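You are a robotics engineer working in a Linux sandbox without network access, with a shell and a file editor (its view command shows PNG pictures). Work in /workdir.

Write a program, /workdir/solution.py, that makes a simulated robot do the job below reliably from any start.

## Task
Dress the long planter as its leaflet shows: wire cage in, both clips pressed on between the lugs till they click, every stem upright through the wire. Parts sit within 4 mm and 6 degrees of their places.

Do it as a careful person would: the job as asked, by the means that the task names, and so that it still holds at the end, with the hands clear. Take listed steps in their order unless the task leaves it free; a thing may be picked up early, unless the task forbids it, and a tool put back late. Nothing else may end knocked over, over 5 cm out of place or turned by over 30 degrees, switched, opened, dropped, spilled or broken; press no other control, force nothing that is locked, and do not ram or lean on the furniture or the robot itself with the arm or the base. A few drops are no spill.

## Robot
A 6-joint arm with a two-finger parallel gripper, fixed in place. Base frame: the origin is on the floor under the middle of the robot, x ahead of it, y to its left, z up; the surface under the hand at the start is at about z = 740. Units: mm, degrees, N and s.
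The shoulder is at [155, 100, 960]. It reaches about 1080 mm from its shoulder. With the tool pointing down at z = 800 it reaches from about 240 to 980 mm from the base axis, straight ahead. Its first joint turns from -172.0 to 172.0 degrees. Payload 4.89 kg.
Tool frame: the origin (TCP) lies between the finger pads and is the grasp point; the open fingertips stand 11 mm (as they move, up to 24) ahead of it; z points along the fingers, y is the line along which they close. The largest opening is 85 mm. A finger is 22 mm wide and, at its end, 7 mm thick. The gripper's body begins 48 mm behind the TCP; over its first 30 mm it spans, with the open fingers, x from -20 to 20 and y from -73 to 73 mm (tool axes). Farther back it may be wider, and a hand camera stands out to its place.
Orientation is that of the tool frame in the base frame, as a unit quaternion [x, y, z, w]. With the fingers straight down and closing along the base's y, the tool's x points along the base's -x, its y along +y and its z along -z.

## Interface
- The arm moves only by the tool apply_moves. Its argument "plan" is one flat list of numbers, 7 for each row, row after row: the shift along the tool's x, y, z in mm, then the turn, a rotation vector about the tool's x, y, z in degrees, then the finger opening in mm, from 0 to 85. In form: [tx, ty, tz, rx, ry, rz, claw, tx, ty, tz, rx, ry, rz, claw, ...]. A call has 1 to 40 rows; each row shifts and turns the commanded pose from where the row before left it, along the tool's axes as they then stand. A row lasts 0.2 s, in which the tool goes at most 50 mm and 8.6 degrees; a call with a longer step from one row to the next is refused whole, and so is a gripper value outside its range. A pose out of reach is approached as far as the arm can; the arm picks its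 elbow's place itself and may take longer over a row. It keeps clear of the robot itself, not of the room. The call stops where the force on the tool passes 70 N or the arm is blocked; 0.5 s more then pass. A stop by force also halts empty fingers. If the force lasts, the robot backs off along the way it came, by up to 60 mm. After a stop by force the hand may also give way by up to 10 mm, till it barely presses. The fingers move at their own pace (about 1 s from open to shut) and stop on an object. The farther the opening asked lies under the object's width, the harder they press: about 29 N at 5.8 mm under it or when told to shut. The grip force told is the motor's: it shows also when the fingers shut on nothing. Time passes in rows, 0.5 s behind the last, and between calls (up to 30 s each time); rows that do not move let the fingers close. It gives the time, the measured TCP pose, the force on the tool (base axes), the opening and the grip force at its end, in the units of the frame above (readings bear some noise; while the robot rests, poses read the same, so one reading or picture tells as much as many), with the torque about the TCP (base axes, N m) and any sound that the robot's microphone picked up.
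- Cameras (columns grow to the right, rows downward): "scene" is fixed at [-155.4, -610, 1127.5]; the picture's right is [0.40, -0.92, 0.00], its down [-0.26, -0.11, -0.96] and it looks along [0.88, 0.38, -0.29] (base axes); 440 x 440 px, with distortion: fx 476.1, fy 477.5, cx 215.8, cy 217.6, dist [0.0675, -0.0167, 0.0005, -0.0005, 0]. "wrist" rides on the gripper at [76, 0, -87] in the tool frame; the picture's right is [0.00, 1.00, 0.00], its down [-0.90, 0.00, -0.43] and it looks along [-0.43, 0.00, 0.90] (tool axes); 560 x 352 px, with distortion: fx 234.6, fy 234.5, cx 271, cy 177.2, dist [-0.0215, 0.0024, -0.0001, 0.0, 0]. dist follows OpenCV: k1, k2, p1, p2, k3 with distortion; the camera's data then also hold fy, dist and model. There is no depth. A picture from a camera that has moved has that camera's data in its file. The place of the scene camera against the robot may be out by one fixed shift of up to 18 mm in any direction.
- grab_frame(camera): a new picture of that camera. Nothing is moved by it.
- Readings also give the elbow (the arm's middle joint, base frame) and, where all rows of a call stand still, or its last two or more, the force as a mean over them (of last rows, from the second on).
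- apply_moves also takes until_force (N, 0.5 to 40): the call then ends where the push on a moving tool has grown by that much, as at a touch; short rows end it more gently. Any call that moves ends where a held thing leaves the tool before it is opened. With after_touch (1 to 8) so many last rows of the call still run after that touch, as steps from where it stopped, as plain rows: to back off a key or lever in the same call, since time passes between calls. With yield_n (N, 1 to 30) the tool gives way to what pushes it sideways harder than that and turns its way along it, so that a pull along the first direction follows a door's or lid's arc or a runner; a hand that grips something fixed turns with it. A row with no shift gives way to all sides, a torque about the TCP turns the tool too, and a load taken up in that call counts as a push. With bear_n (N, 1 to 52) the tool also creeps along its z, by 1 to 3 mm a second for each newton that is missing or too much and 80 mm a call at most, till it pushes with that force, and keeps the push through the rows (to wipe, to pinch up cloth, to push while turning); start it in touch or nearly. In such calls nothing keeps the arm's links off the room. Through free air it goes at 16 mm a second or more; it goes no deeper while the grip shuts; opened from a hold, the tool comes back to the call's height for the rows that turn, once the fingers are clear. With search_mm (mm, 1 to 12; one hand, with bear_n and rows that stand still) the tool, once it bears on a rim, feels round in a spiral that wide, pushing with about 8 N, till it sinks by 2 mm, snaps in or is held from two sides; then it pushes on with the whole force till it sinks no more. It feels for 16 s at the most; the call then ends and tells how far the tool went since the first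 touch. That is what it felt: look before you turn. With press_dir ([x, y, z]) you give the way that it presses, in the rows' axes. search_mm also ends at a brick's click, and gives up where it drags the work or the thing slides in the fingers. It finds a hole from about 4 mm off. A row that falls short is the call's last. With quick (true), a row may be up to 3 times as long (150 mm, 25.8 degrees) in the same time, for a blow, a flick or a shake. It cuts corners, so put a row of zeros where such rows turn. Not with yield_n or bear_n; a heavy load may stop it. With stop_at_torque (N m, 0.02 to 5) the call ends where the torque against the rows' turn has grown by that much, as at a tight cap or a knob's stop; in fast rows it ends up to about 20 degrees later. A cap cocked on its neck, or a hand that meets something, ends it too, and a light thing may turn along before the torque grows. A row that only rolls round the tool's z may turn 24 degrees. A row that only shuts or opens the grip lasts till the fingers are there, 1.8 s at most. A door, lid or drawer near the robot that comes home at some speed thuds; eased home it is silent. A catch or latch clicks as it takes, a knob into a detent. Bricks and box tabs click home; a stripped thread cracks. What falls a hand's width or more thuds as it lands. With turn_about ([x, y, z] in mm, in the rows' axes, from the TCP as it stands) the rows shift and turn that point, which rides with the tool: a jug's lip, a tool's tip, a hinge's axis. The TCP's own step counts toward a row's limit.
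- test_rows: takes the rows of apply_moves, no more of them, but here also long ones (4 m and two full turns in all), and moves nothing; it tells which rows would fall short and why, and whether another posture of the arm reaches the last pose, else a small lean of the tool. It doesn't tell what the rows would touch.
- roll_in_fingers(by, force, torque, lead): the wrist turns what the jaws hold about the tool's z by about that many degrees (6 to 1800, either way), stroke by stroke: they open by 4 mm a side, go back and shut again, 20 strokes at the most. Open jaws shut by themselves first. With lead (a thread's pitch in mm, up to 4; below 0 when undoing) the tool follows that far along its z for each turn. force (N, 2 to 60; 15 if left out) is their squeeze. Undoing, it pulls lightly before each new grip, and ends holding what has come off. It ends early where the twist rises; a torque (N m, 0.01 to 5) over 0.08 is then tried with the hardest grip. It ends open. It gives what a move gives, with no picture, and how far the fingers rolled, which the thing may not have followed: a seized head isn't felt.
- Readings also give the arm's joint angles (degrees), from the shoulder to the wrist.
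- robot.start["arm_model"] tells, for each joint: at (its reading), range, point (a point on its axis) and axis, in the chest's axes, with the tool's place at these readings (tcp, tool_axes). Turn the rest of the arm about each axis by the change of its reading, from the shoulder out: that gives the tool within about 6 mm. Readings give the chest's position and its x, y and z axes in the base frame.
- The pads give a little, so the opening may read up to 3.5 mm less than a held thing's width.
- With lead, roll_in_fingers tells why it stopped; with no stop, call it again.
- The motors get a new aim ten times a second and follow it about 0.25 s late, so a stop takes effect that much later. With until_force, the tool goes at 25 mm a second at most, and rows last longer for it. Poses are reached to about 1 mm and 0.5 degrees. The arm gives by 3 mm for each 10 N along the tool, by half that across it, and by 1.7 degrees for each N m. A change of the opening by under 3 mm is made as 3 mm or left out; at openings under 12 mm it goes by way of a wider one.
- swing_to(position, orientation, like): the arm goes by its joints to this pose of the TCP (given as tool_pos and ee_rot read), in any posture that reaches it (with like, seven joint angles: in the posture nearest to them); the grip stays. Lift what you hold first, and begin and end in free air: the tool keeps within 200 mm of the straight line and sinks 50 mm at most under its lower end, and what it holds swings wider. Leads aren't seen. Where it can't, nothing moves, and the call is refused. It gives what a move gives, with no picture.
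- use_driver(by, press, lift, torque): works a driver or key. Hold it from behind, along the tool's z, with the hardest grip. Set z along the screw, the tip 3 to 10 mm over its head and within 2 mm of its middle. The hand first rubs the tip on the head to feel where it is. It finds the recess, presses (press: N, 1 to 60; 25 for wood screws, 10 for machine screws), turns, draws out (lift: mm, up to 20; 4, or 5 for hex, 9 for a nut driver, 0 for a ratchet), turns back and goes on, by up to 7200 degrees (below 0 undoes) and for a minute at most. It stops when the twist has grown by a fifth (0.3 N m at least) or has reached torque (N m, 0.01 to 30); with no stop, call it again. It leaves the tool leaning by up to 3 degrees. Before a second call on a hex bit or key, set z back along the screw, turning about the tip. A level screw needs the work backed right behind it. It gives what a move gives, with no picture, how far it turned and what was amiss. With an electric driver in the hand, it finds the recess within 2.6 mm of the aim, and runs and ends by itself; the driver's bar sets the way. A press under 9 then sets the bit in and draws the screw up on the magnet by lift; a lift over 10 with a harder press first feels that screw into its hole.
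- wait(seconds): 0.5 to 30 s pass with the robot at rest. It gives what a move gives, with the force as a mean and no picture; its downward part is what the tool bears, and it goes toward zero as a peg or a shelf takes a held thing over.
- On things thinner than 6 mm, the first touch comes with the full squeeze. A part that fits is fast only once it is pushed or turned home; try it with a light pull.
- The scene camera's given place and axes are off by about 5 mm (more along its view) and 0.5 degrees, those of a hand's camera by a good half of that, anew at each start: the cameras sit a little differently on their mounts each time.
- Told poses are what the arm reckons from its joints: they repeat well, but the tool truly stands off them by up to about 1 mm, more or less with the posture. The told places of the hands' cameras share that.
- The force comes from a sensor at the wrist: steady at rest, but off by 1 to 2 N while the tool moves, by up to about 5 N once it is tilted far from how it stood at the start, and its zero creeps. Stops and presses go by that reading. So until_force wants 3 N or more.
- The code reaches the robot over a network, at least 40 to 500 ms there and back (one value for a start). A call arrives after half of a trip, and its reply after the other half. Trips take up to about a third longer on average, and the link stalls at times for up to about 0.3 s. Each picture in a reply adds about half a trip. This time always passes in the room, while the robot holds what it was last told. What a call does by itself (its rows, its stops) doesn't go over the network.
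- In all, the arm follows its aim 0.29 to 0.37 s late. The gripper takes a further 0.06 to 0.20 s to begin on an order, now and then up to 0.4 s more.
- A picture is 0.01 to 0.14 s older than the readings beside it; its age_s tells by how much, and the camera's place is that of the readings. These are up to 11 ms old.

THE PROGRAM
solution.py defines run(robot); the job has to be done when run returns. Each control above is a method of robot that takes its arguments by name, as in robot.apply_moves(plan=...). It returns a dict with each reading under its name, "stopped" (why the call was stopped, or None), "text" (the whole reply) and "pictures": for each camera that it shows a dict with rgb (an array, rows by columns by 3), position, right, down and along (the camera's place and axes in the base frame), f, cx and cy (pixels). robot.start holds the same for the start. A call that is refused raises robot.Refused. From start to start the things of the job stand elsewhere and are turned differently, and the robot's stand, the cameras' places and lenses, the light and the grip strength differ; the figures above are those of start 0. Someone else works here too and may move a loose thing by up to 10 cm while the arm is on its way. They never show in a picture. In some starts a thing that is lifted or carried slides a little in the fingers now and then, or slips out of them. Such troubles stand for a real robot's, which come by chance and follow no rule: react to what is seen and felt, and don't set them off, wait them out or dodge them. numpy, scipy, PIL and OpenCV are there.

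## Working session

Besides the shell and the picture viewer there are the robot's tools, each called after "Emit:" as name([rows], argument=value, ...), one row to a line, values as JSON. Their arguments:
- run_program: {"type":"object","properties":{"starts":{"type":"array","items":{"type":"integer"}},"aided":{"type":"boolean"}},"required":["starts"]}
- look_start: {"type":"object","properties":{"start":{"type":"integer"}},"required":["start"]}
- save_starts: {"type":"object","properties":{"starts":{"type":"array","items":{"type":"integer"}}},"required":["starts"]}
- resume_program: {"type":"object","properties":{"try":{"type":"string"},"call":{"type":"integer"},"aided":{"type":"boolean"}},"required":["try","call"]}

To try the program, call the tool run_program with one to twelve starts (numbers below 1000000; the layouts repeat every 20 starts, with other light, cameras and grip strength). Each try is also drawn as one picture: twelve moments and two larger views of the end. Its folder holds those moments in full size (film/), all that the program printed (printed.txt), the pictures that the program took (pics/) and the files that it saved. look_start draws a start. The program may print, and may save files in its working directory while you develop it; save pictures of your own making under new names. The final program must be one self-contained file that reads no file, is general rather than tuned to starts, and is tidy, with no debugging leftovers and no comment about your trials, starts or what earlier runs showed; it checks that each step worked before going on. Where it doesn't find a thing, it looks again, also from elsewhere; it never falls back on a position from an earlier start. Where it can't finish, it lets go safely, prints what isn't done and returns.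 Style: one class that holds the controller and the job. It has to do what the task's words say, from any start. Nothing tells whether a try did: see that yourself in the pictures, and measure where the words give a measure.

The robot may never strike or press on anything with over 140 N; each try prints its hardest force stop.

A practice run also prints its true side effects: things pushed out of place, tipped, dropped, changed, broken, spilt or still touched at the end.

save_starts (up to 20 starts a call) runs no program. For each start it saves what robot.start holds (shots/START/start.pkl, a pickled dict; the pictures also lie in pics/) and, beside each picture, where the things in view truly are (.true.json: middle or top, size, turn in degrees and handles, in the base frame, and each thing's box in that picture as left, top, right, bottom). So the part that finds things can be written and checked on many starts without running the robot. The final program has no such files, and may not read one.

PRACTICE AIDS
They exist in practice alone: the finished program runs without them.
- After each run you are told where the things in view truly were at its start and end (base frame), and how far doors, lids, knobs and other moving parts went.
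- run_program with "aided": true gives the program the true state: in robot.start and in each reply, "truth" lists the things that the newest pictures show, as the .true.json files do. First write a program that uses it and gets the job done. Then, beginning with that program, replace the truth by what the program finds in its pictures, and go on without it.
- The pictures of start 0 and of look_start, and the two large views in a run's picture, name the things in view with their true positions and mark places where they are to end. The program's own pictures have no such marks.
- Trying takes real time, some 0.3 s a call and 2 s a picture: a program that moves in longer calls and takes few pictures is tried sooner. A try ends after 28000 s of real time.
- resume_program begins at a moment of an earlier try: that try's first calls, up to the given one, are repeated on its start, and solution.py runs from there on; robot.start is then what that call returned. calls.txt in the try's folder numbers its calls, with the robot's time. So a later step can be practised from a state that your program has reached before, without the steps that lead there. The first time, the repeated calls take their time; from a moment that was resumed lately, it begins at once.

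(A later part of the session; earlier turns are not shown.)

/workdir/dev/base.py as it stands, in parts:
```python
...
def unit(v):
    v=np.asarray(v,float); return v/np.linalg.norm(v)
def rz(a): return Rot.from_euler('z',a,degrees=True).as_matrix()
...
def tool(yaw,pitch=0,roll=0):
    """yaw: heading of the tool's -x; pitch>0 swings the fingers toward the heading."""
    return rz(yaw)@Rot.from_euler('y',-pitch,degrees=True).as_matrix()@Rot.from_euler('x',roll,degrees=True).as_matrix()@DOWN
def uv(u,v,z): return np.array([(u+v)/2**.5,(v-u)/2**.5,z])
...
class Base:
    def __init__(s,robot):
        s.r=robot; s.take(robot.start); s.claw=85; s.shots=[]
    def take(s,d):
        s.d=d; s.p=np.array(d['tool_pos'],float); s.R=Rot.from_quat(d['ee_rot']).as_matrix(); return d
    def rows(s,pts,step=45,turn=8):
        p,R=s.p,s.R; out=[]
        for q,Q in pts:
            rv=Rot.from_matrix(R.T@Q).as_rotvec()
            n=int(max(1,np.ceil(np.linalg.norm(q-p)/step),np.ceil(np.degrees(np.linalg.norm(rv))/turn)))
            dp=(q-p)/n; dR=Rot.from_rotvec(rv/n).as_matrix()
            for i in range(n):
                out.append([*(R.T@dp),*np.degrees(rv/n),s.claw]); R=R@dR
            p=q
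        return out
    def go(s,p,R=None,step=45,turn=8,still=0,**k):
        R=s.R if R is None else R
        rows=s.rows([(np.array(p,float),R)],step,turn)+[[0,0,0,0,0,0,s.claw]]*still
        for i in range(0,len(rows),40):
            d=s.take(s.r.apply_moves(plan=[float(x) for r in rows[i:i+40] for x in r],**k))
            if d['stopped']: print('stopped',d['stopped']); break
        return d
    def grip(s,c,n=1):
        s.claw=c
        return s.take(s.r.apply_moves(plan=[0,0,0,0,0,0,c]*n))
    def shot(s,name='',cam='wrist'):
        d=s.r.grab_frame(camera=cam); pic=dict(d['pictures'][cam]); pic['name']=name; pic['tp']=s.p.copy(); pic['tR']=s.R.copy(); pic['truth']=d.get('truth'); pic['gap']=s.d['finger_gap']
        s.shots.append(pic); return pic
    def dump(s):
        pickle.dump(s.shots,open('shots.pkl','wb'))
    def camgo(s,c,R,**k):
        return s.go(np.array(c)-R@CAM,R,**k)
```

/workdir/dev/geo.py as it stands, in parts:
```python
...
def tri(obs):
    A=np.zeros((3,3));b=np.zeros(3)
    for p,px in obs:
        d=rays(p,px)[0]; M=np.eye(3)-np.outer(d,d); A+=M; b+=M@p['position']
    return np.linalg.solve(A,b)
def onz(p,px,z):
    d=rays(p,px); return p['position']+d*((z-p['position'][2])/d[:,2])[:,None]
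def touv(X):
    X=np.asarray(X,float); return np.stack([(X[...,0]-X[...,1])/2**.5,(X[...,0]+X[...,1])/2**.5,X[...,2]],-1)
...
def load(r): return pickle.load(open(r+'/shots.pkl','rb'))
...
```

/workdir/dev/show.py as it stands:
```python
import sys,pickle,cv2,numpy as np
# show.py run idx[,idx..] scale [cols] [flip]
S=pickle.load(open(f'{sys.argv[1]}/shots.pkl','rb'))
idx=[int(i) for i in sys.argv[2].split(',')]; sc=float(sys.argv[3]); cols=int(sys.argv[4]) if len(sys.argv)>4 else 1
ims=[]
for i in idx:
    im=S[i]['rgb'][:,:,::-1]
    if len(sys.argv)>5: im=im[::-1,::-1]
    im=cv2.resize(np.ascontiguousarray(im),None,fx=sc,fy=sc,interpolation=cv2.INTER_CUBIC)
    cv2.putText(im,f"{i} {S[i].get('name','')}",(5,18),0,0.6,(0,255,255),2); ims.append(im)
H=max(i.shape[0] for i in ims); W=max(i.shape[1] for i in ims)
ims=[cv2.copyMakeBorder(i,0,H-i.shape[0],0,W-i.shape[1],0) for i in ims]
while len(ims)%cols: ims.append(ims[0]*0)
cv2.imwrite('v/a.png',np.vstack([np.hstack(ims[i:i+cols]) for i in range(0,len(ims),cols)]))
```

View /workdir/v/a.png

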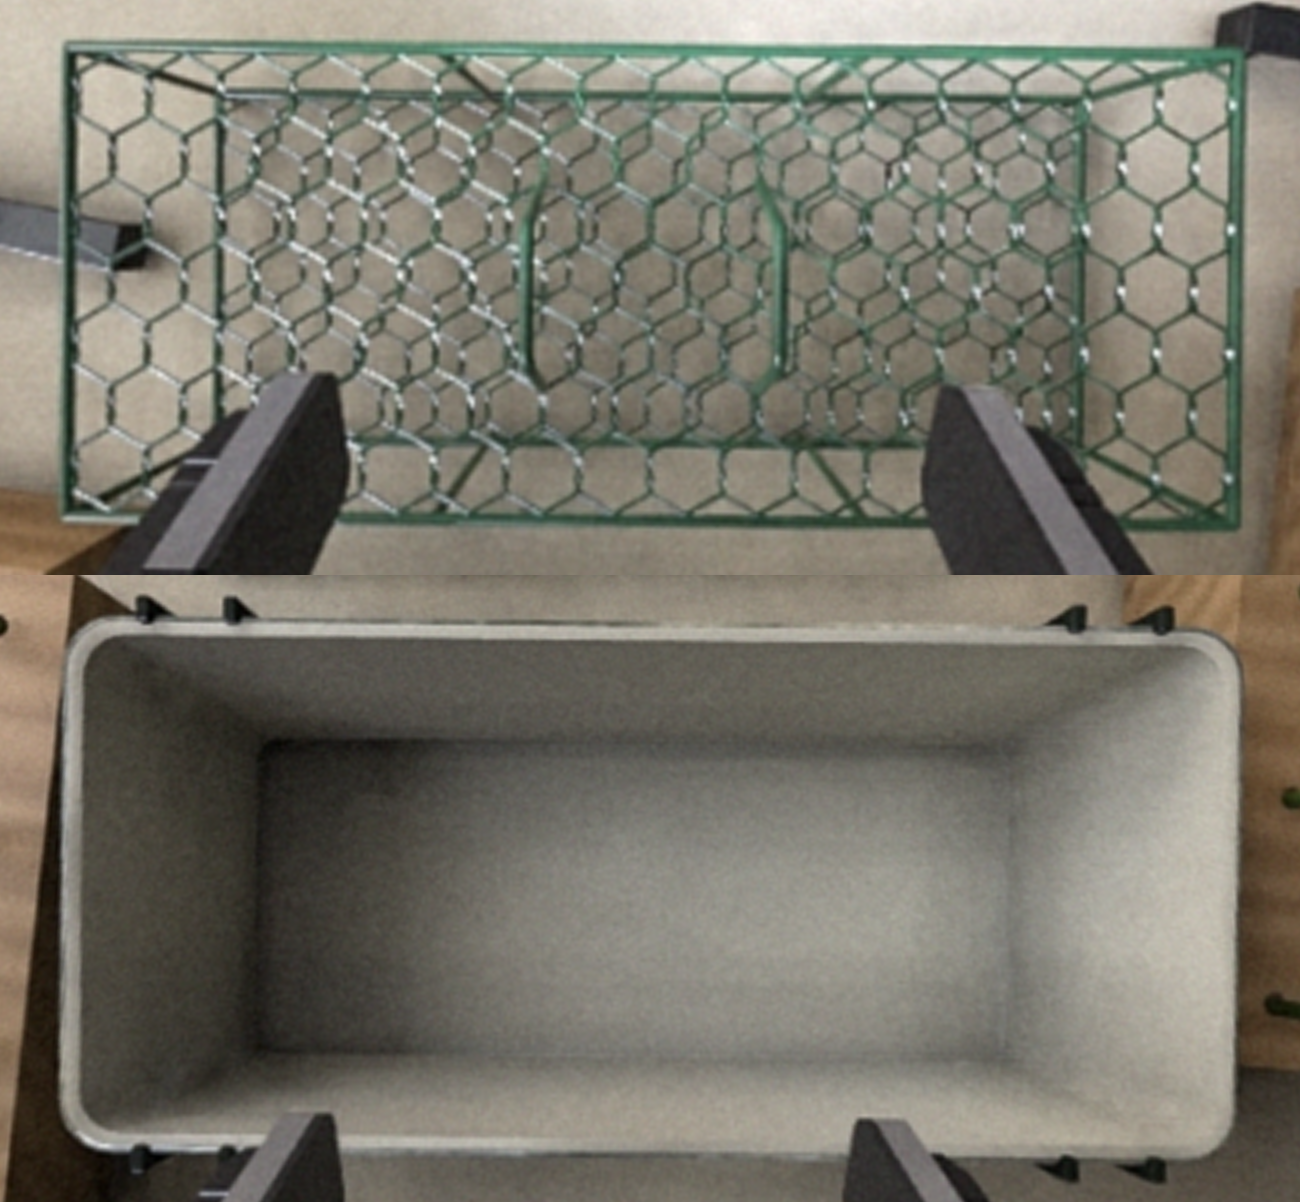

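```bash
cd /workdir; cat > dev/e2.py <<'EOF'
def T(b,name):
    return [t for t in b.truth if name in t['name']]
def say(b,l):
    d=b.d; print(l,d['time_s'],np.round(b.p,1),d['ee_rot'],'F',d['force'],'T',d['wrist_torque'],'gap',d['finger_gap'],d['finger_force'],d['stopped'],[x for x in d['text'].split('\n') if 'ound' in x or 'lick' in x or 'hear' in x])
def run(robot):
    b=Base(robot); b.truth=robot.start['truth']
    b.go([b.p[0],b.p[1],1100])
    P=np.array([650,-312,0.]); py=-45.3
    C=np.array([522,-207,0.]); cy=-44.4
    Z=lambda z:np.array([0,0,z])
    b.claw=66
    b.go(C+Z(1000),tool(cy)); b.go(C+Z(900)); b.shot('pre')
    b.go(C+Z(842),step=20,until_force=8); say(b,'down')
    b.grip(0); say(b,'grip'); b.shot('held')
    b.go(C+Z(960),step=20,still=2); say(b,'up')
    b.go(P+Z(960),tool(py),step=25); b.shot('over'); b.shot('over','scene')
    b.go(P+Z(860),step=5,until_force=5); say(b,'in')
    b.go(P+Z(840),step=2,until_force=4); say(b,'in')
    b.grip(62); say(b,'open')
    b.go(P+Z(960),tool(py)); print(T2(b.shot('in'),'cage'))
    K=np.array([640,0,0.]); ky=-52
    b.claw=40
    b.go(K+Z(1000),tool(ky)); b.go(K+Z(850)); b.shot('pre')
    b.go(K+Z(783),step=10,until_force=8); say(b,'down')
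    b.grip(0); say(b,'grip'); b.shot('held')
    b.go(K+Z(1000),step=30,still=2); say(b,'up')
    Q=P+rz(py)@[0,105,0]
    b.go(Q+Z(1000),tool(py-90)); b.go(Q+Z(885)); b.shot('over');  b.shot('over','scene')
    b.go(Q+Z(845),step=1,until_force=4); say(b,'touch'); b.shot('touch')
    b.go(b.p-Z(20),step=1,until_force=25); say(b,'press'); print(b.d['text']); b.shot('press')
    b.grip(35); b.go(Q+Z(960)); print(T2(b.shot('in'),'clip'))
    b.dump()
def T2(p,n): return [t for t in p['truth'] if n in t['name']]
EOF
sed -i 's/b.go(K+Z(1000),tool(ky))/b.go(b.p*[1,1,0]+Z(1000)); b.go(K+Z(1000),tool(ky-90))/' dev/e2.py
cat dev/base.py dev/e2.py > solution.py
```

```text
(no output)
```

```bash
cd /workdir; sed -i 's/tool(py-90)/tool(py)/' dev/e2.py
cat dev/base.py dev/e2.py > solution.py
```

```text
(no output)
```

Emit:
run_program(starts=[7], aided=true)

```text
start 7: the program ran to its end; ended at 69 s after 35 calls; force stops 0; side effects: none; picture: runs/004_start7/film.png
truly, at the start (base frame, mm): long planter middle [650.0, -312.0, 783.0], turned -135.0 degrees; wire cage middle [522.0, -207.0, 790.0], turned -134.0 degrees; tall pink dahlia middle [744.0, -56.0, 845.0], turned -139.0 degrees; tall orange ranunculus middle [786.0, -104.0, 833.0], turned -139.0 degrees; tall orange ranunculus middle [476.0, -496.0, 833.0], turned -141.0 degrees; tall green sprig middle [830.0, -156.0, 845.0], turned -139.0 degrees; tall green sprig middle [518.0, -549.0, 845.0], turned -141.0 degrees; short white ranunculus middle [797.0, -209.0, 819.0], turned -139.0 degrees; short white ranunculus middle [577.0, -526.0, 819.0], turned -141.0 degrees; short white ranunculus middle [760.0, -165.0, 819.0], turned -139.0 degrees; short white ranunculus middle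 [541.0, -480.0, 819.0], turned -141.0 degrees; short red rose middle [722.0, -121.0, 813.0], turned -139.0 degrees; short red rose middle [505.0, -435.0, 813.0], turned -141.0 degrees; short red rose middle [684.0, -77.0, 813.0], turned -139.0 degrees; short red rose middle [468.0, -390.0, 813.0], turned -141.0 degrees; rim clip middle [640.0, 0.0, 756.0], turned -52.0 degrees
truly, at the end (base frame, mm): long planter middle [650.0, -312.0, 783.0], turned -135.0 degrees; wire cage middle [651.0, -312.0, 796.0], turned -135.0 degrees; tall pink dahlia middle [744.0, -56.0, 845.0], turned -139.0 degrees; tall orange ranunculus middle [786.0, -104.0, 833.0], turned -139.0 degrees; tall orange ranunculus middle [476.0, -496.0, 833.0], turned -141.0 degrees; tall green sprig middle [830.0, -156.0, 845.0], turned -139.0 degrees; tall green sprig middle [518.0, -549.0, 845.0], turned -141.0 degrees; short white ranunculus middle [797.0, -209.0, 819.0], turned -139.0 degrees; short white ranunculus middle [577.0, -526.0, 819.0], turned -141.0 degrees; short white ranunculus middle [760.0, -165.0, 819.0], turned -139.0 degrees; short white ranunculus middle [541.0, -480.0, 819.0], turned -141.0 degrees; short red rose middle [722.0, -121.0, 813.0], turned -139.0 degrees; short red rose middle [505.0, -435.0, 813.0], turned -141.0 degrees; short red rose middle [684.0, -77.0, 813.0], turned -139.0 degrees; short red rose middle [468.0, -390.0, 813.0], turned -141.0 degrees; rim clip middle [725.0, -239.0, 831.0], turned 44.0 degrees
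3, -0.001, 0.002] F [0.7, 0.3, 0.8] T [-0.11, 0.12, -0.01] gap 47.3 34.8 stopped in row 9: the force on the tool changed by as much as was asked; the commanded pose now lies on the row's line, as far along as the tool got []
open 28.6 [ 649.7 -312.3  848.3] [0.386, 0.923, 0.003, -0.001] F [0.2, 0.1, 0.4] T [-0.03, 0.03, 0.03] gap 62.1 0.0 None []
[{'name': 'wire cage', 'centre': [651.0, -312.0, 796.0], 'size': [246.0, 101.0, 100.0], 'yaw': -135.0, 'tilt': 0, 'foot_top_z': [746.0, 846.0]}]
down 41.9 [ 6.397e+02 -1.000e-01  7.837e+02] [0.946, 0.325, 0.0, 0.0] F [0.3, 0.6, 0.2] T [-0.1, 0.02, 0.03] gap 40.0 0.0 None []
grip 43.6 [ 6.398e+02 -1.000e-01  7.840e+02] [0.946, 0.325, 0.001, 0.0] F [0.5, 0.5, 0.5] T [-0.08, 0.04, 0.03] gap 13.9 35.8 None []
up 47.1 [6.401e+02 8.000e-01 9.995e+02] [0.946, 0.325, 0.0, 0.0] F [-0.2, -0.7, -0.1] T [0.08, -0.04, -0.03] gap 13.9 35.9 None []
stopped stopped in row 29: the force on the tool changed by as much as was asked; the commanded pose now lies on the row's line, as far along as the tool got
touch 59.7 [ 724.3 -238.1  859.6] [0.388, 0.922, -0.001, -0.001] F [-0.3, 0.3, 0.2] T [-0.06, 0.09, -0.01] gap 13.9 35.2 stopped in row 29: the force on the tool changed by as much as was asked; the commanded pose now lies on the row's line, as far along as the tool got []
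stopped stopped in row 15: the force on the tool changed by as much as was asked; the commanded pose now lies on the row's line, as far along as the tool got
press 64.0 [ 724.2 -238.   858.2] [0.387, 0.922, -0.001, -0.002] F [-4.5, 0.7, 3.0] T [-0.03, 0.03, 0.01] gap 13.9 36.0 stopped in row 15: the force on the tool changed by as much as was asked; the commanded pose now lies on the row's line, as far along as the tool got ['heard: snap']
time_s: 64.0
tool_pos: [724.2, -238.0, 858.2]
ee_rot: [0.387, 0.922, -0.001, -0.002]
force: [-4.5, 0.7, 3.0]
wrist_torque: [-0.03, 0.03, 0.01]
finger_gap: 13.9
finger_force: 36.0
joint angles: [-30.6, 37.0, 0.0, 83.4, 120.2, 90.1, 14.9]
elbow: [284.0, -123.9, 1299.0]
joints allow a turn about the tool's z of: [160.0, -190.0]
chest position: [-0.2, 0.0, 960.1]
chest axes: [[1.0, 0.0, 0.0002], [0.0, 1.0, 0.0], [-0.0002, 0.0, 1.0]]
heard: snap
stopped in row 15: the force on the tool changed by as much as was asked; the commanded pose now lies on the row's line, as far along as the tool got
[{'name': 'rim clip', 'centre': [725.0, -239.0, 831.0], 'size': [14.0, 131.0, 33.0], 'yaw': 44.0, 'tilt': 0, 'foot_top_z': [814.0, 847.0]}]
```

```bash
cd /workdir; cut -c1-170 runs/004_start7/printed.txt | head -8; python3 dev/show.py runs/004_start7 1,2,4,6,7,10 1.2 2 f
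```

```text
down 10.5 [ 522.3 -207.3  842.3] [0.378, 0.926, -0.001, 0.0] F [0.0, -0.1, 0.6] T [0.02, -0.01, 0.02] gap 66.4 0.0 None []
grip 12.9 [ 522.3 -207.3  842.6] [0.377, 0.926, -0.001, 0.0] F [0.0, -0.2, 0.6] T [0.06, -0.06, 0.02] gap 47.6 35.4 None []
up 15.9 [ 522.1 -206.8  959.5] [0.377, 0.926, -0.001, 0.0] F [0.1, -0.4, -0.4] T [0.04, 0.02, -0.01] gap 47.6 35.0 None []
in 24.4 [ 650.  -311.9  858.8] [0.385, 0.923, 0.001, 0.001] F [-0.1, 0.9, -1.0] T [-0.13, -0.04, 0.04] gap 47.3 35.2 None []
stopped stopped in row 9: the force on the tool changed by as much as was asked; the commanded pose now lies on the row's line, as far along as the tool got
in 27.0 [ 650.6 -312.2  848.4] [0.385, 0.923, -0.001, 0.002] F [0.7, 0.3, 0.8] T [-0.11, 0.12, -0.01] gap 47.3 34.8 stopped in row 9: the force on the tool changed by as 
open 28.6 [ 649.7 -312.3  848.3] [0.386, 0.923, 0.003, -0.001] F [0.2, 0.1, 0.4] T [-0.03, 0.03, 0.03] gap 62.1 0.0 None []
[{'name': 'wire cage', 'centre': [651.0, -312.0, 796.0], 'size': [246.0, 101.0, 100.0], 'yaw': -135.0, 'tilt': 0, 'foot_top_z': [746.0, 846.0]}]
```

View /workdir/v/a.png

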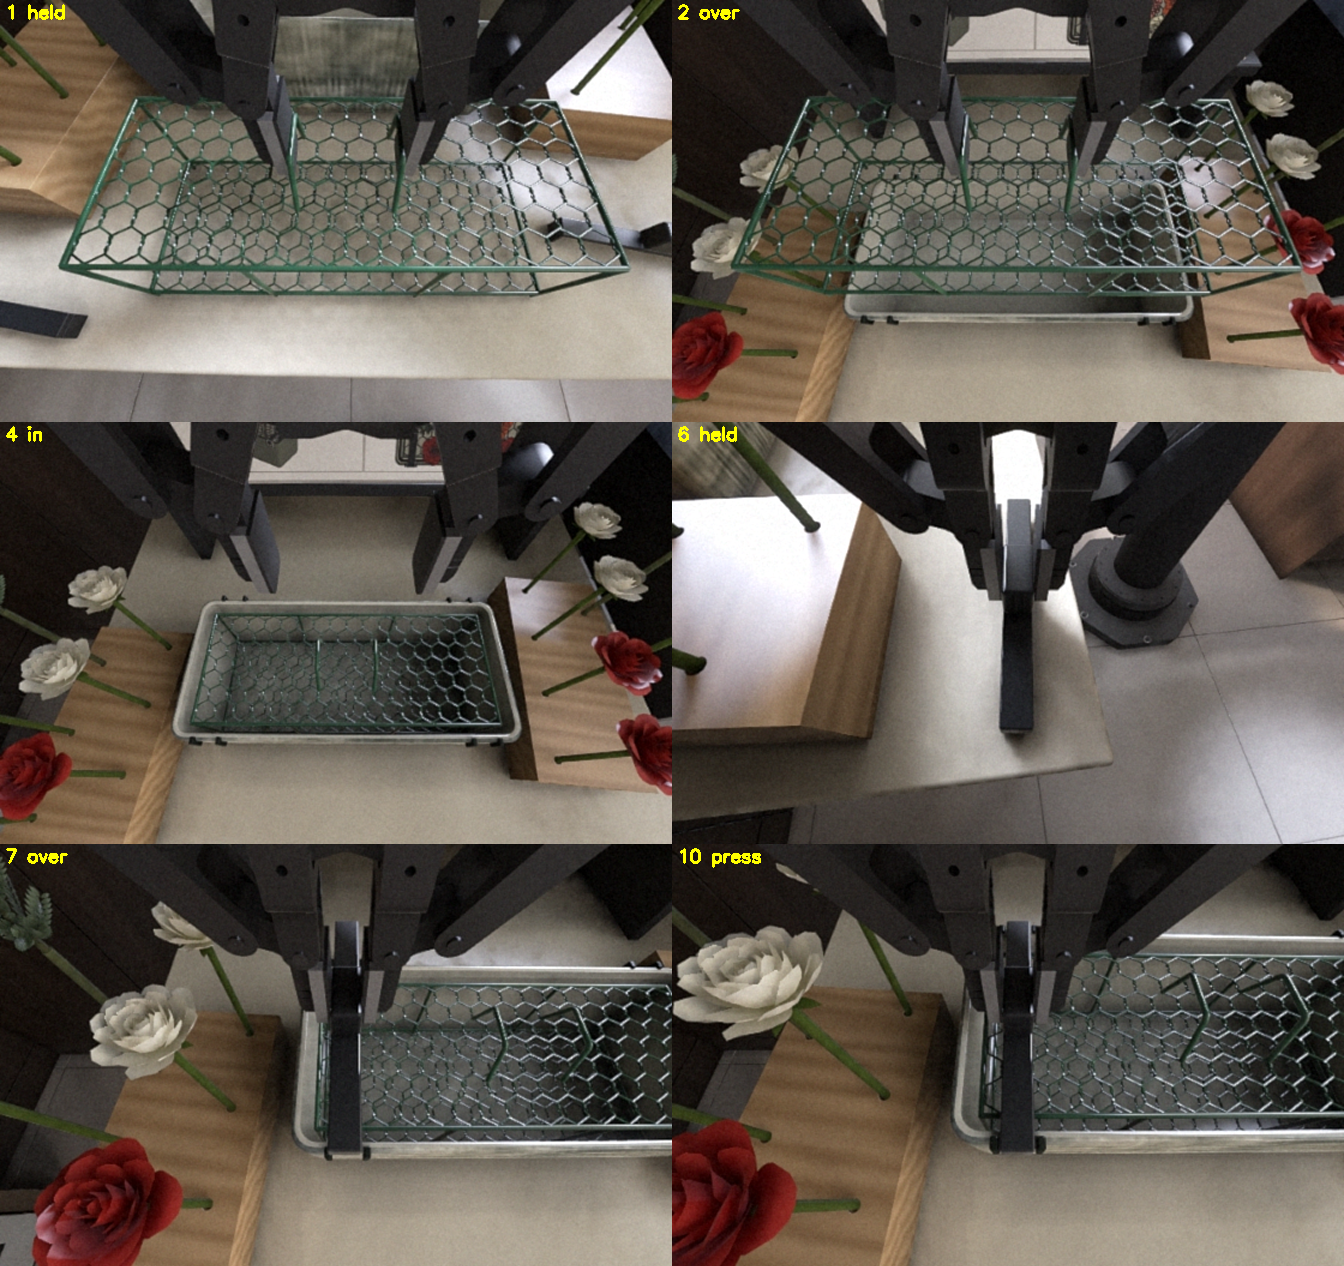

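```bash
cd /workdir; tail -3 runs/004_start7/calls.txt; cat > dev/e3.py <<'EOF'
def run(robot):
    b=Base(robot); b.grip(85)
    b.go([b.p[0],b.p[1],1050])
    for sg in (1,-1):
        for u in (580,680):
            b.camgo(uv(u,226+sg*50,1080),tool(-45+sg*90,20)); b.shot('side'); print(b.d['joint angles'])
        b.camgo(uv(630,226+sg*30,980),tool(-45+sg*90,50)); b.shot('low'); print(b.d['joint angles'])
        b.camgo(uv(630,226+sg*50,1100),tool(-45+sg*90,20))
        b.camgo(uv(630,226+sg*180,1130),tool(-45+sg*90,-10)); b.shot('top'); print(b.d['joint angles'])
        b.camgo(uv(420,226+sg*230,1080),tool(-45,20)); b.shot('front'); print(b.d['joint angles'])
        b.go(uv(600,226,1100),tool(-45))
    b.dump()
EOF
cat dev/base.py dev/e3.py > solution.py
```

```text
33 66.5 s apply_moves
34 68.0 s apply_moves
35 68.3 s grab_frame
```

Emit:
resume_program(try="004_start7", call=35, aided=true)

```text
start 7: the program ran to its end; ended at 110 s after 26 calls; force stops 0; side effects: none; picture: runs/005_start7/film.png
truly, at the start (base frame, mm): long planter middle [650.0, -312.0, 783.0], turned -135.0 degrees; wire cage middle [522.0, -207.0, 790.0], turned -134.0 degrees; tall pink dahlia middle [744.0, -56.0, 845.0], turned -139.0 degrees; tall orange ranunculus middle [786.0, -104.0, 833.0], turned -139.0 degrees; tall orange ranunculus middle [476.0, -496.0, 833.0], turned -141.0 degrees; tall green sprig middle [830.0, -156.0, 845.0], turned -139.0 degrees; tall green sprig middle [518.0, -549.0, 845.0], turned -141.0 degrees; short white ranunculus middle [797.0, -209.0, 819.0], turned -139.0 degrees; short white ranunculus middle [577.0, -526.0, 819.0], turned -141.0 degrees; short white ranunculus middle [760.0, -165.0, 819.0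], turned -139.0 degrees; short white ranunculus middle [541.0, -480.0, 819.0], turned -141.0 degrees; short red rose middle [722.0, -121.0, 813.0], turned -139.0 degrees; short red rose middle [505.0, -435.0, 813.0], turned -141.0 degrees; short red rose middle [684.0, -77.0, 813.0], turned -139.0 degrees; short red rose middle [468.0, -390.0, 813.0], turned -141.0 degrees; rim clip middle [640.0, 0.0, 756.0], turned -52.0 degrees
truly, at the end (base frame, mm): long planter middle [650.0, -312.0, 783.0], turned -135.0 degrees; wire cage middle [651.0, -312.0, 796.0], turned -135.0 degrees; tall pink dahlia middle [744.0, -56.0, 845.0], turned -139.0 degrees; tall orange ranunculus middle [786.0, -104.0, 833.0], turned -139.0 degrees; tall orange ranunculus middle [476.0, -496.0, 833.0], turned -141.0 degrees; tall green sprig middle [830.0, -156.0, 845.0], turned -139.0 degrees; tall green sprig middle [518.0, -549.0, 845.0], turned -141.0 degrees; short white ranunculus middle [797.0, -209.0, 819.0], turned -139.0 degrees; short white ranunculus middle [577.0, -526.0, 819.0], turned -141.0 degrees; short white ranunculus middle [760.0, -165.0, 819.0], turned -139.0 degrees; short white ranunculus middle [541.0, -480.0, 819.0], turned -141.0 degrees; short red rose middle [722.0, -121.0, 813.0], turned -139.0 degrees; short red rose middle [505.0, -435.0, 813.0], turned -141.0 degrees; short red rose middle [684.0, -77.0, 813.0], turned -139.0 degrees; short red rose middle [468.0, -390.0, 813.0], turned -141.0 degrees; rim clip middle [725.0, -239.0, 831.0], turned 44.0 degrees
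[-33.0, 14.8, 0.0, 94.3, 113.6, 70.1, -77.0]
[-34.6, 26.9, 0.0, 77.0, 107.7, 70.5, -78.8]
[-44.0, 22.4, 0.0, 101.0, 124.8, 40.3, -88.6]
[-16.8, 35.2, 0.0, 59.1, 89.9, 99.1, -61.7]
[-12.3, 13.5, 0.0, 99.1, 129.8, 100.8, 31.4]
[-46.9, 8.6, 0.0, 100.8, 110.4, 110.1, 88.0]
[-46.7, 21.6, 0.0, 83.9, 106.1, 110.1, 88.3]
[-36.6, 24.0, 0.0, 95.3, 109.8, 139.1, 102.7]
[-67.4, 13.7, 0.0, 90.5, 100.2, 81.0, 67.7]
[-71.5, -10.8, 0.0, 124.5, 132.1, 81.1, -25.5]
```

```bash
cd /workdir; python3 dev/show.py runs/005_start7 0,2,3,4,5,7,8,9 1.2 2 f
```

```text
(no output)
```

View /workdir/v/a.png

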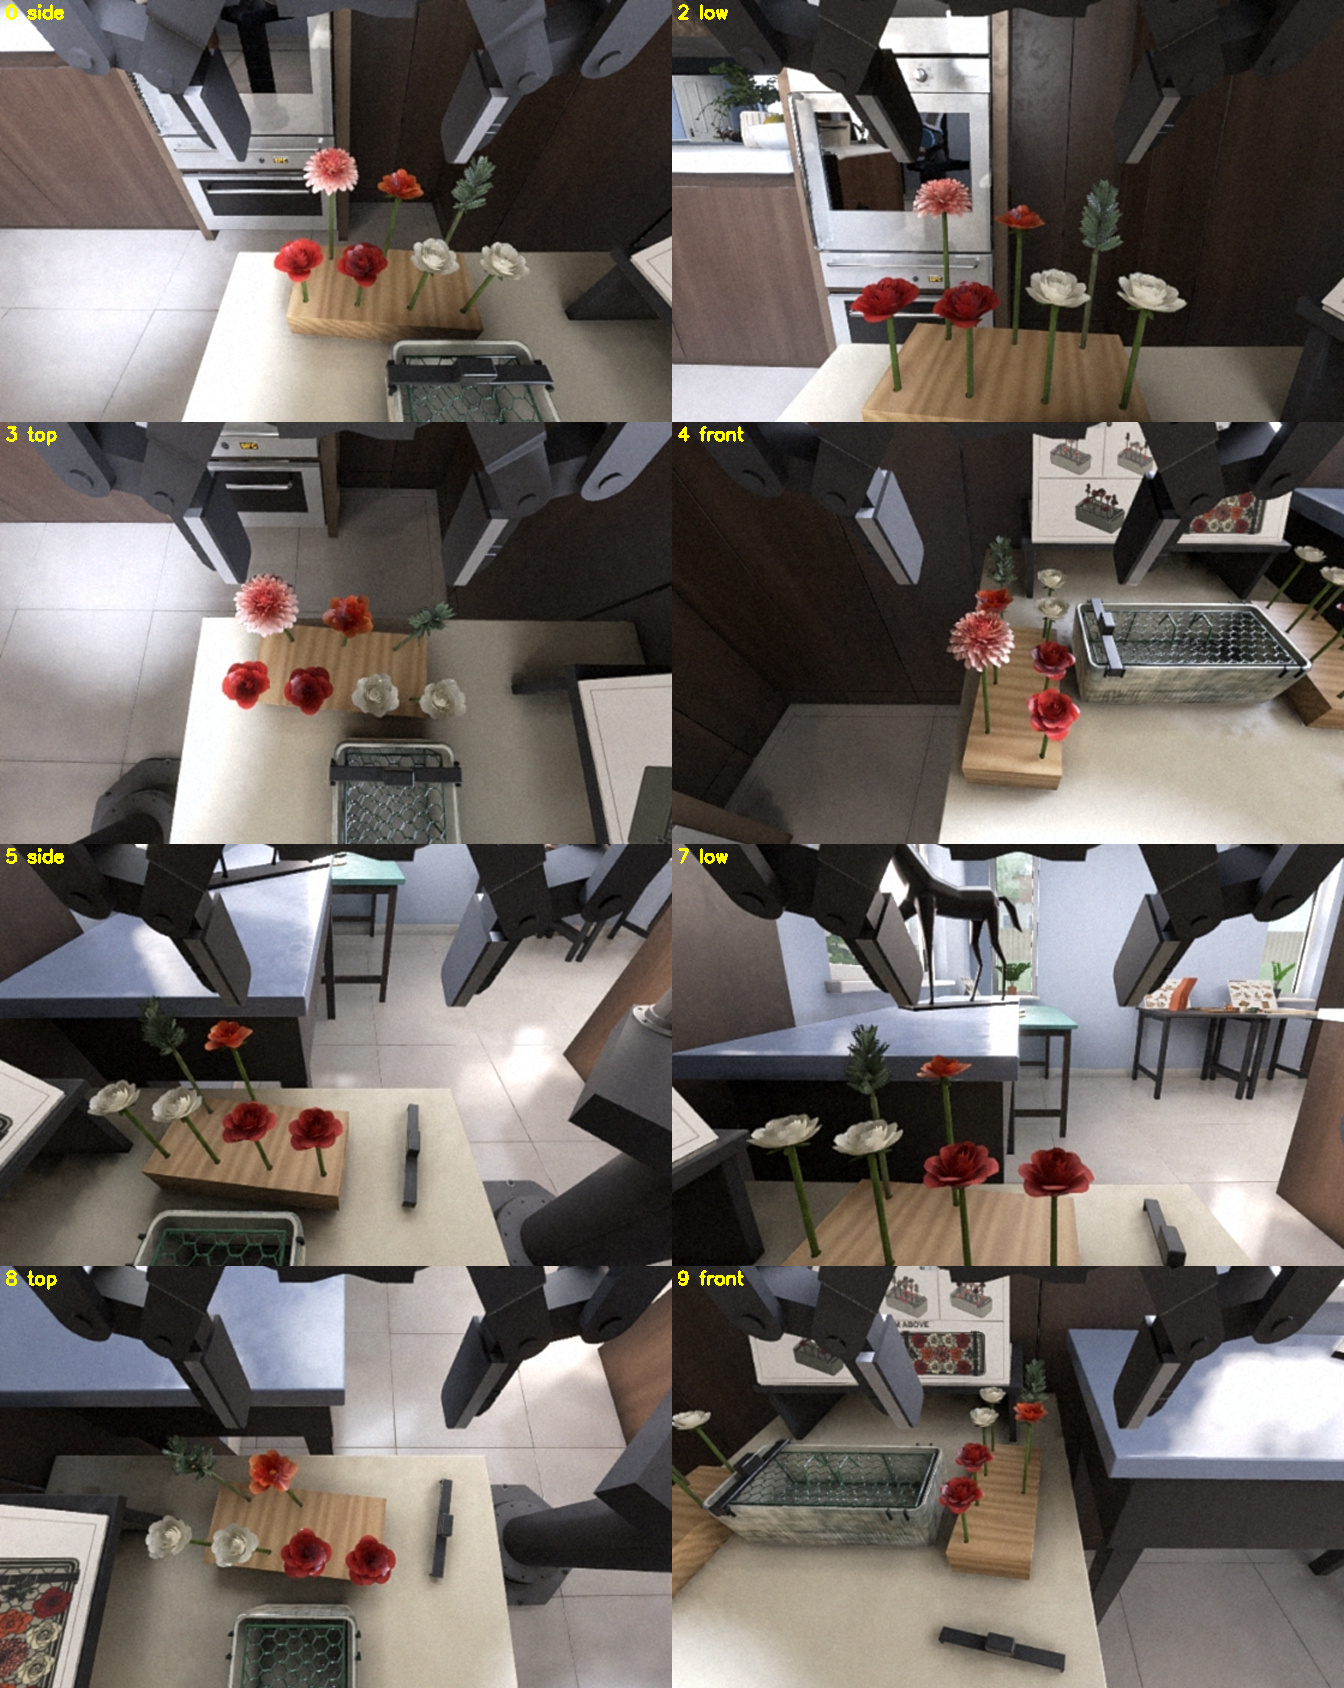

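```bash
cd /workdir/dev; python3 -c "
from geo import *
np.set_printoptions(suppress=True,precision=1)
S=load('../runs/005_start7')
def f(x,y,k): 
    ox,oy=672*(k%2),422*(k//2); return [559-((x-ox)/1.2-.08),351-((y-oy)/1.2-.08)]
I=[0,2,3,4,5,7,8,9]
def T(*o): return tri([(S[I[k]],f(x,y,k)) for k,x,y in o])
for n,o in dict(dah=[(0,331,171),(1,943,198),(2,266,604),(3,981,640)],dah_hole=[(1,947,340),(3,989,734)],
 org=[(0,401,184),(1,1021,217),(2,349,615)],org_hole=[(1,1016,343),(0,390,255)],spr=[(0,473,183),(1,1102,215),(2,431,619),(3,1001,563)],
 r1=[(0,298,259),(1,885,300),(2,245,684),(3,1053,715)],r1h=[(0,307,302),(1,897,389),(3,1045,757)],r2=[(0,362,263),(1,966,303),(2,308,690)],r2h=[(0,358,305),(1,970,398)],
 w1=[(0,434,257),(1,1058,289),(2,376,695)],w1h=[(0,411,310),(1,1045,404)],w2=[(0,504,260),(1,1152,293),(2,443,698)],w2h=[(0,466,313),(1,1128,408)],
 blue=[(4,324,999),(6,344,1388),(5,1018,1058)],tabc=[(4,450,1089),(6,486,1455)],tabA=[(0,238,253),(2,202,618)],stand=[(2,569,666),(4,95,1081)][:1]+[(3,1030,546)]).items():
    X=T(*o);print(n,X,touv(X))
print(touv(onz(S[3],[f(637,623,2)],740)))
"
```

```text
dah [743.3 -59.1 927.7] [567.4 483.8 927.7]
dah_hole [741.5 -50.9 785.4] [560.3 488.4 785.4]
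org [ 785.8 -108.2  914.9] [632.2 479.1 914.9]
org_hole [ 794.3 -100.9  785.5] [633.  490.3 785.5]
spr [ 829.2 -156.9  917.1] [697.3 475.4 917.1]
r1 [682.3 -77.3 868.9] [537.1 427.9 868.9]
r1h [682.5 -75.2 787.2] [535.8 429.5 787.2]
r2 [ 719.6 -122.4  871.2] [595.4 422.2 871.2]
r2h [ 720.9 -119.2  786.1] [594.1 425.5 786.1]
w1 [ 758.9 -168.2  885.1] [655.6 417.7 885.1]
w1h [ 755.2 -165.1  790.3] [650.8 417.3 790.3]
w2 [ 798.6 -211.7  883.8] [714.4 415.  883.8]
w2h [ 794.5 -209.6  790.2] [710.  413.6 790.2]
blue [ 363.8 -515.8  892.4] [ 621.9 -107.5  892.4]
tabc [ 231. -362.  736.] [419.3 -92.6 736. ]
tabA [673.6  79.3 740. ] [420.2 532.4 740. ]
stand [ 910.8 -287.3  858.8] [847.2 440.8 858.8]
[[1065.2  528.9  740. ]]
```

```bash
cd /workdir; cat >> dev/base.py <<'EOF'
np.set_printoptions(suppress=True,precision=1,linewidth=200)
def say(b,l):
    d=b.d; print(l,d['time_s'],np.round(b.p,1),'F',d['force'],'T',d['wrist_torque'],'gap',d['finger_gap'],d['finger_force'],(d['stopped'] or '')[:40],[x for x in d['text'].split('\n') if 'hear' in x])
def T2(p,n): return [(t['centre'],t['yaw'],t['tilt'],t['foot_top_z']) for t in (p.get('truth') or []) if n in t['name']]
Z=lambda z:np.array([0,0,z])
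EOF
cat > dev/e3.py <<'EOF'
def run(robot):
    b=Base(robot); b.grip(70)
    b.go([b.p[0],b.p[1],1050])
    for n,H,top,dz in (('dahlia',[743.5,-59,0],946,(12,4,-4,-12)),('orange',[785.8,-108.2,0],922,(16,10,2,-6)),('sprig',[829.2,-156.9,0],946,(8,-4,-16)),('white',[798.6,-211.7,0],893,(16,10,2,-6)),('red',[682.3,-77.3,0],882,(16,10,2,-6))):
        H=np.array(H); b.claw=66
        b.go(H+Z(1050),tool(-45) if top>900 else tool(45)); b.go(H+Z(top+50)); b.shot(n)
        for k in dz:
            b.go(H+Z(top+k),step=10); b.grip(0); say(b,'%s %d'%(n,k)); p=b.shot(n); print(T2(p,n)[:1 if n!='red' else 4]); b.grip(66)
        b.go(H+Z(1050))
    b.dump()
EOF
cat dev/base.py dev/e3.py > solution.py
```

```text
(no output)
```

Emit:
resume_program(try="004_start7", call=35, aided=true)

```text
start 7: the program ran to its end; ended at 214 s after 98 calls; force stops 0; side effects: none; picture: runs/006_start7/film.png
truly, at the start (base frame, mm): long planter middle [650.0, -312.0, 783.0], turned -135.0 degrees; wire cage middle [522.0, -207.0, 790.0], turned -134.0 degrees; tall pink dahlia middle [744.0, -56.0, 845.0], turned -139.0 degrees; tall orange ranunculus middle [786.0, -104.0, 833.0], turned -139.0 degrees; tall orange ranunculus middle [476.0, -496.0, 833.0], turned -141.0 degrees; tall green sprig middle [830.0, -156.0, 845.0], turned -139.0 degrees; tall green sprig middle [518.0, -549.0, 845.0], turned -141.0 degrees; short white ranunculus middle [797.0, -209.0, 819.0], turned -139.0 degrees; short white ranunculus middle [577.0, -526.0, 819.0], turned -141.0 degrees; short white ranunculus middle [760.0, -165.0, 819.0], turned -139.0 degrees; short white ranunculus middle [541.0, -480.0, 819.0], turned -141.0 degrees; short red rose middle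 [722.0, -121.0, 813.0], turned -139.0 degrees; short red rose middle [505.0, -435.0, 813.0], turned -141.0 degrees; short red rose middle [684.0, -77.0, 813.0], turned -139.0 degrees; short red rose middle [468.0, -390.0, 813.0], turned -141.0 degrees; rim clip middle [640.0, 0.0, 756.0], turned -52.0 degrees
truly, at the end (base frame, mm): long planter middle [650.0, -312.0, 783.0], turned -135.0 degrees; wire cage middle [651.0, -312.0, 796.0], turned -135.0 degrees; tall pink dahlia middle [744.0, -58.0, 845.0], turned -139.0 degrees; tall orange ranunculus middle [786.0, -106.0, 833.0], turned -136.0 degrees; tall orange ranunculus middle [476.0, -496.0, 833.0], turned -141.0 degrees; tall green sprig middle [834.0, -155.0, 845.0], turned -141.0 degrees; tall green sprig middle [518.0, -549.0, 845.0], turned -141.0 degrees; short white ranunculus middle [799.0, -210.0, 819.0], turned -143.0 degrees; short white ranunculus middle [577.0, -526.0, 819.0], turned -141.0 degrees; short white ranunculus middle [759.0, -165.0, 819.0], turned -139.0 degrees; short white ranunculus middle [541.0, -480.0, 819.0], turned -141.0 degrees; short red rose middle [723.0, -123.0, 813.0], turned -140.0 degrees; short red rose middle [505.0, -435.0, 813.0], turned -141.0 degrees; short red rose middle [683.0, -78.0, 813.0], turned -155.0 degrees; short red rose middle [468.0, -390.0, 813.0], turned -141.0 degrees; rim clip middle [725.0, -239.0, 831.0], turned 44.0 degrees
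.04, 0.02] gap 36.8 34.5  []
[([786.0, -104.0, 833.0], -136.0, 3, [745.0, 922.0])]
orange -6 127.2 [ 785.2 -108.1  916.4] F [0.4, 0.0, 0.1] T [-0.01, 0.09, 0.01] gap 36.8 36.0  []
[([786.0, -104.0, 833.0], -137.0, 3, [745.0, 922.0])]
sprig 8 138.1 [ 829.8 -156.7  955. ] F [-0.2, 0.1, 0.0] T [-0.01, 0.0, 0.0] gap 18.8 35.8  []
[([831.0, -156.0, 845.0], -139.0, 3, [745.0, 946.0])]
sprig -4 144.0 [ 828.9 -157.5  942.3] F [0.6, 0.6, 2.8] T [-0.05, 0.02, 0.04] gap 20.9 36.0  []
[([830.0, -156.0, 845.0], -140.0, 3, [745.0, 946.0])]
sprig -16 149.7 [ 829.3 -156.7  931.6] F [1.4, 2.1, 2.0] T [0.15, -0.14, 0.0] gap 22.0 35.8  []
[([830.0, -156.0, 845.0], -141.0, 2, [745.0, 946.0])]
white 16 162.8 [ 799.  -211.1  914.4] F [-0.9, 1.5, 9.9] T [0.03, -0.06, 0.05] gap 0.0 25.9  []
[([798.0, -209.0, 819.0], -146.0, 3, [745.0, 892.0])]
white 10 169.2 [ 798.  -211.9  897.3] F [-1.0, 0.5, 0.6] T [0.0, -0.06, 0.03] gap 35.1 35.9  []
[([798.0, -209.0, 819.0], -146.0, 3, [745.0, 893.0])]
white 2 174.5 [ 798.7 -211.4  894.9] F [-1.0, 1.2, -0.2] T [-0.06, -0.06, 0.03] gap 35.1 34.7  []
[([798.0, -209.0, 819.0], -145.0, 3, [745.0, 893.0])]
white -6 179.8 [ 798.3 -211.8  886.8] F [-0.4, 1.6, 0.8] T [-0.17, 0.03, 0.01] gap 35.1 36.5  []
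[([798.0, -209.0, 819.0], -145.0, 3, [745.0, 893.0])]
red 16 192.3 [683.9 -77.2 903.4] F [0.2, -0.4, 10.0] T [-0.03, -0.01, 0.03] gap 0.0 26.4  []
[([722.0, -121.0, 813.0], -139.0, 3, [745.0, 882.0]), ([505.0, -435.0, 813.0], -141.0, 3, [745.0, 882.0]), ([682.0, -74.0, 813.0], -156.0, 2, [745.0, 881.0]), ([468.0, -390.0, 813.0], -141.0, 3, [745.0, 882.0])]
red 10 199.3 [680.8 -77.3 886.7] F [-0.5, 0.4, 0.4] T [-0.06, -0.07, 0.01] gap 36.0 36.3  []
[([722.0, -121.0, 813.0], -139.0, 3, [745.0, 882.0]), ([505.0, -435.0, 813.0], -141.0, 3, [745.0, 882.0]), ([683.0, -76.0, 813.0], -156.0, 2, [745.0, 881.0]), ([468.0, -390.0, 813.0], -141.0, 3, [745.0, 882.0])]
red 2 204.4 [681.9 -77.  884.3] F [-0.8, 0.0, 0.3] T [0.03, -0.07, 0.01] gap 35.7 35.5  []
[([722.0, -121.0, 813.0], -139.0, 3, [745.0, 882.0]), ([505.0, -435.0, 813.0], -141.0, 3, [745.0, 882.0]), ([683.0, -76.0, 813.0], -156.0, 2, [745.0, 881.0]), ([468.0, -390.0, 813.0], -141.0, 3, [745.0, 882.0])]
red -6 209.6 [682.2 -77.5 876. ] F [0.1, 1.1, 0.8] T [-0.11, 0.02, 0.0] gap 35.7 35.7  []
[([722.0, -121.0, 813.0], -141.0, 3, [745.0, 882.0]), ([505.0, -435.0, 813.0], -141.0, 3, [745.0, 882.0]), ([683.0, -76.0, 813.0], -156.0, 2, [745.0, 881.0]), ([468.0, -390.0, 813.0], -141.0, 3, [745.0, 882.0])]
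```

```bash
cd /workdir; grep -v '^\[' runs/006_start7/printed.txt | head -7|cut -c1-120; python3 dev/show.py runs/006_start7 0,2,7,12,16,21 1.2 2 f
```

```text
dahlia 12 81.8 [745.  -58.2 967.1] F [3.8, 3.3, 17.2] T [-0.01, -0.1, -0.01] gap 0.0 26.3  []
dahlia 4 88.7 [741.6 -59.9 941.7] F [0.7, 0.6, -0.4] T [-0.03, -0.05, 0.03] gap 48.4 35.1  []
dahlia -4 94.2 [743.6 -58.9 941.8] F [0.2, 0.2, -0.1] T [-0.04, -0.01, 0.0] gap 48.4 34.6  []
dahlia -12 99.2 [743.8 -58.8 933.9] F [0.6, 0.2, 0.0] T [-0.03, 0.1, 0.03] gap 48.4 34.3  []
orange 16 110.0 [ 786.3 -108.1  943.9] F [-0.3, -0.8, 1.1] T [0.04, 0.05, 0.0] gap 0.0 25.4 stopped in row 1: the held t
orange 10 116.0 [ 785.  -108.8  932.6] F [0.0, 0.0, 0.9] T [-0.1, 0.09, 0.01] gap 37.1 35.6  []
orange 2 121.9 [ 786.2 -107.9  924.5] F [-0.2, -0.4, 2.3] T [0.03, -0.04, 0.02] gap 36.8 34.5  []
```

View /workdir/v/a.png

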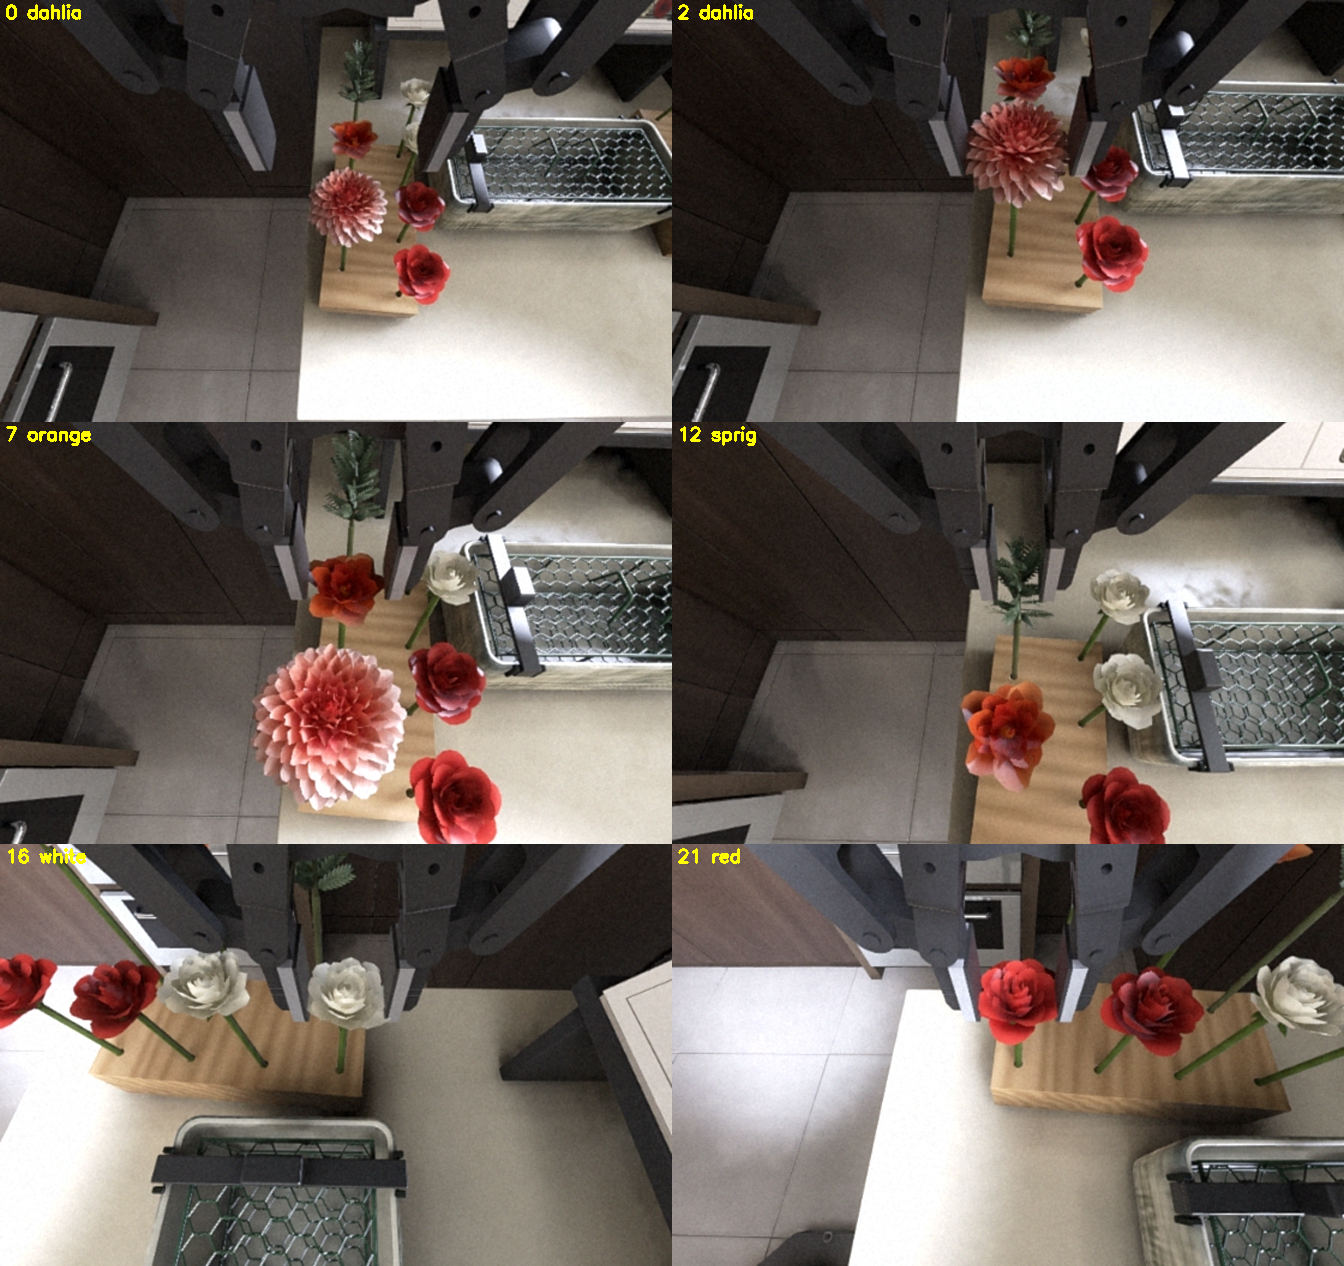

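```bash
cd /workdir; python3 - <<'EOF'
s=open('dev/base.py').read()
s=s.replace("s.r=robot; s.take(robot.start); s.claw=85; s.shots=[]","s.r=robot; s.take(robot.start); s.claw=85; s.shots=[]; s.pc=s.p.copy(); s.Rc=s.R.copy()")
s=s.replace("p,R=s.p,s.R; out=[]","p,R=s.pc,s.Rc; out=[]").replace("R=s.R if R is None else R","R=s.Rc if R is None else R")
s=s.replace("""            if d['stopped']: print('stopped',d['stopped']); break
        return d""","""            if d['stopped']: break
        if d['stopped']:
            e=np.array(p,float)-s.pc; t=np.clip((s.p-s.pc)@e/max(e@e,1e-9),0,1); s.pc=s.pc+t*e
        else: s.pc=np.array(p,float); s.Rc=R
        return d""")
open('dev/base.py','w').write(s)
EOF
cat > dev/e3.py <<'EOF'
def run(robot):
    b=Base(robot); b.grip(70)
    b.go([b.p[0],b.p[1],1050])
    P=np.array([650.6,-312.1,0]); py=-45.3
    for n,H,top,dz,cell,L in (('dahlia',[743.5,-59,0],946,-4,(0,0),200),('orange',[785.8,-108.2,0],922,4,(0,45),176),('sprig',[829.2,-156.9,0],946,-6,(0,90),200)):
        H=np.array(H); b.claw=66
        b.go(H+Z(1050),tool(-45)); b.go(H+Z(top+50))
        b.go(H+Z(top+dz),step=10); b.grip(0); say(b,'%s'%(n)); p=b.shot(n); print(T2(p,n)[:1])
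        b.go(H+Z(top+dz+50),step=5); say(b,'up')
        b.go(H+Z(top+dz+215),step=30);p=b.shot(n); t=T2(p,n)[0]; print(t); b.shot(n,'scene')
        # foot from the truth's middle
        mid=np.array(t[0]); head=b.p-Z(dz+12); foot=mid+(mid-head)*(L/2)/(head[2]-mid[2]); off=(foot-b.p)*[1,1,0]; print('off',off)
        Q=P+rz(py)@[cell[0],cell[1],0]
        Rt=tool(-45) if n=='dahlia' else tool(-135)
        v=unit(b.Rc.T@(foot-b.p)); A=Rot.align_vectors([[0,0,-1]],[Rt@v])[0].as_matrix()
        b.go(Q+Z(top+dz+215),A@Rt,step=30)
        b.go(Q+Z(top+dz+85),step=20); p=b.shot('over'); print(T2(p,n)[:1])
        b.go(Q+Z(top+dz-5),step=4,until_force=3); say(b,'in'); p=b.shot('in'); print(T2(p,n)[:1])
        b.grip(b.d['finger_gap']+10); p=b.shot('open');  print(T2(p,n)[:1])
        b.go(Q+Z(1030)); p=b.shot('left');  print(Q,T2(p,n)[:1])
    b.go(P+Z(1030)+rz(py)@[-120,0,0],tool(-45,20)); p=b.shot('end'); print(T2(p,'tall'))
    b.dump()
EOF
cat dev/base.py dev/e3.py > solution.py
```

```text
(no output)
```

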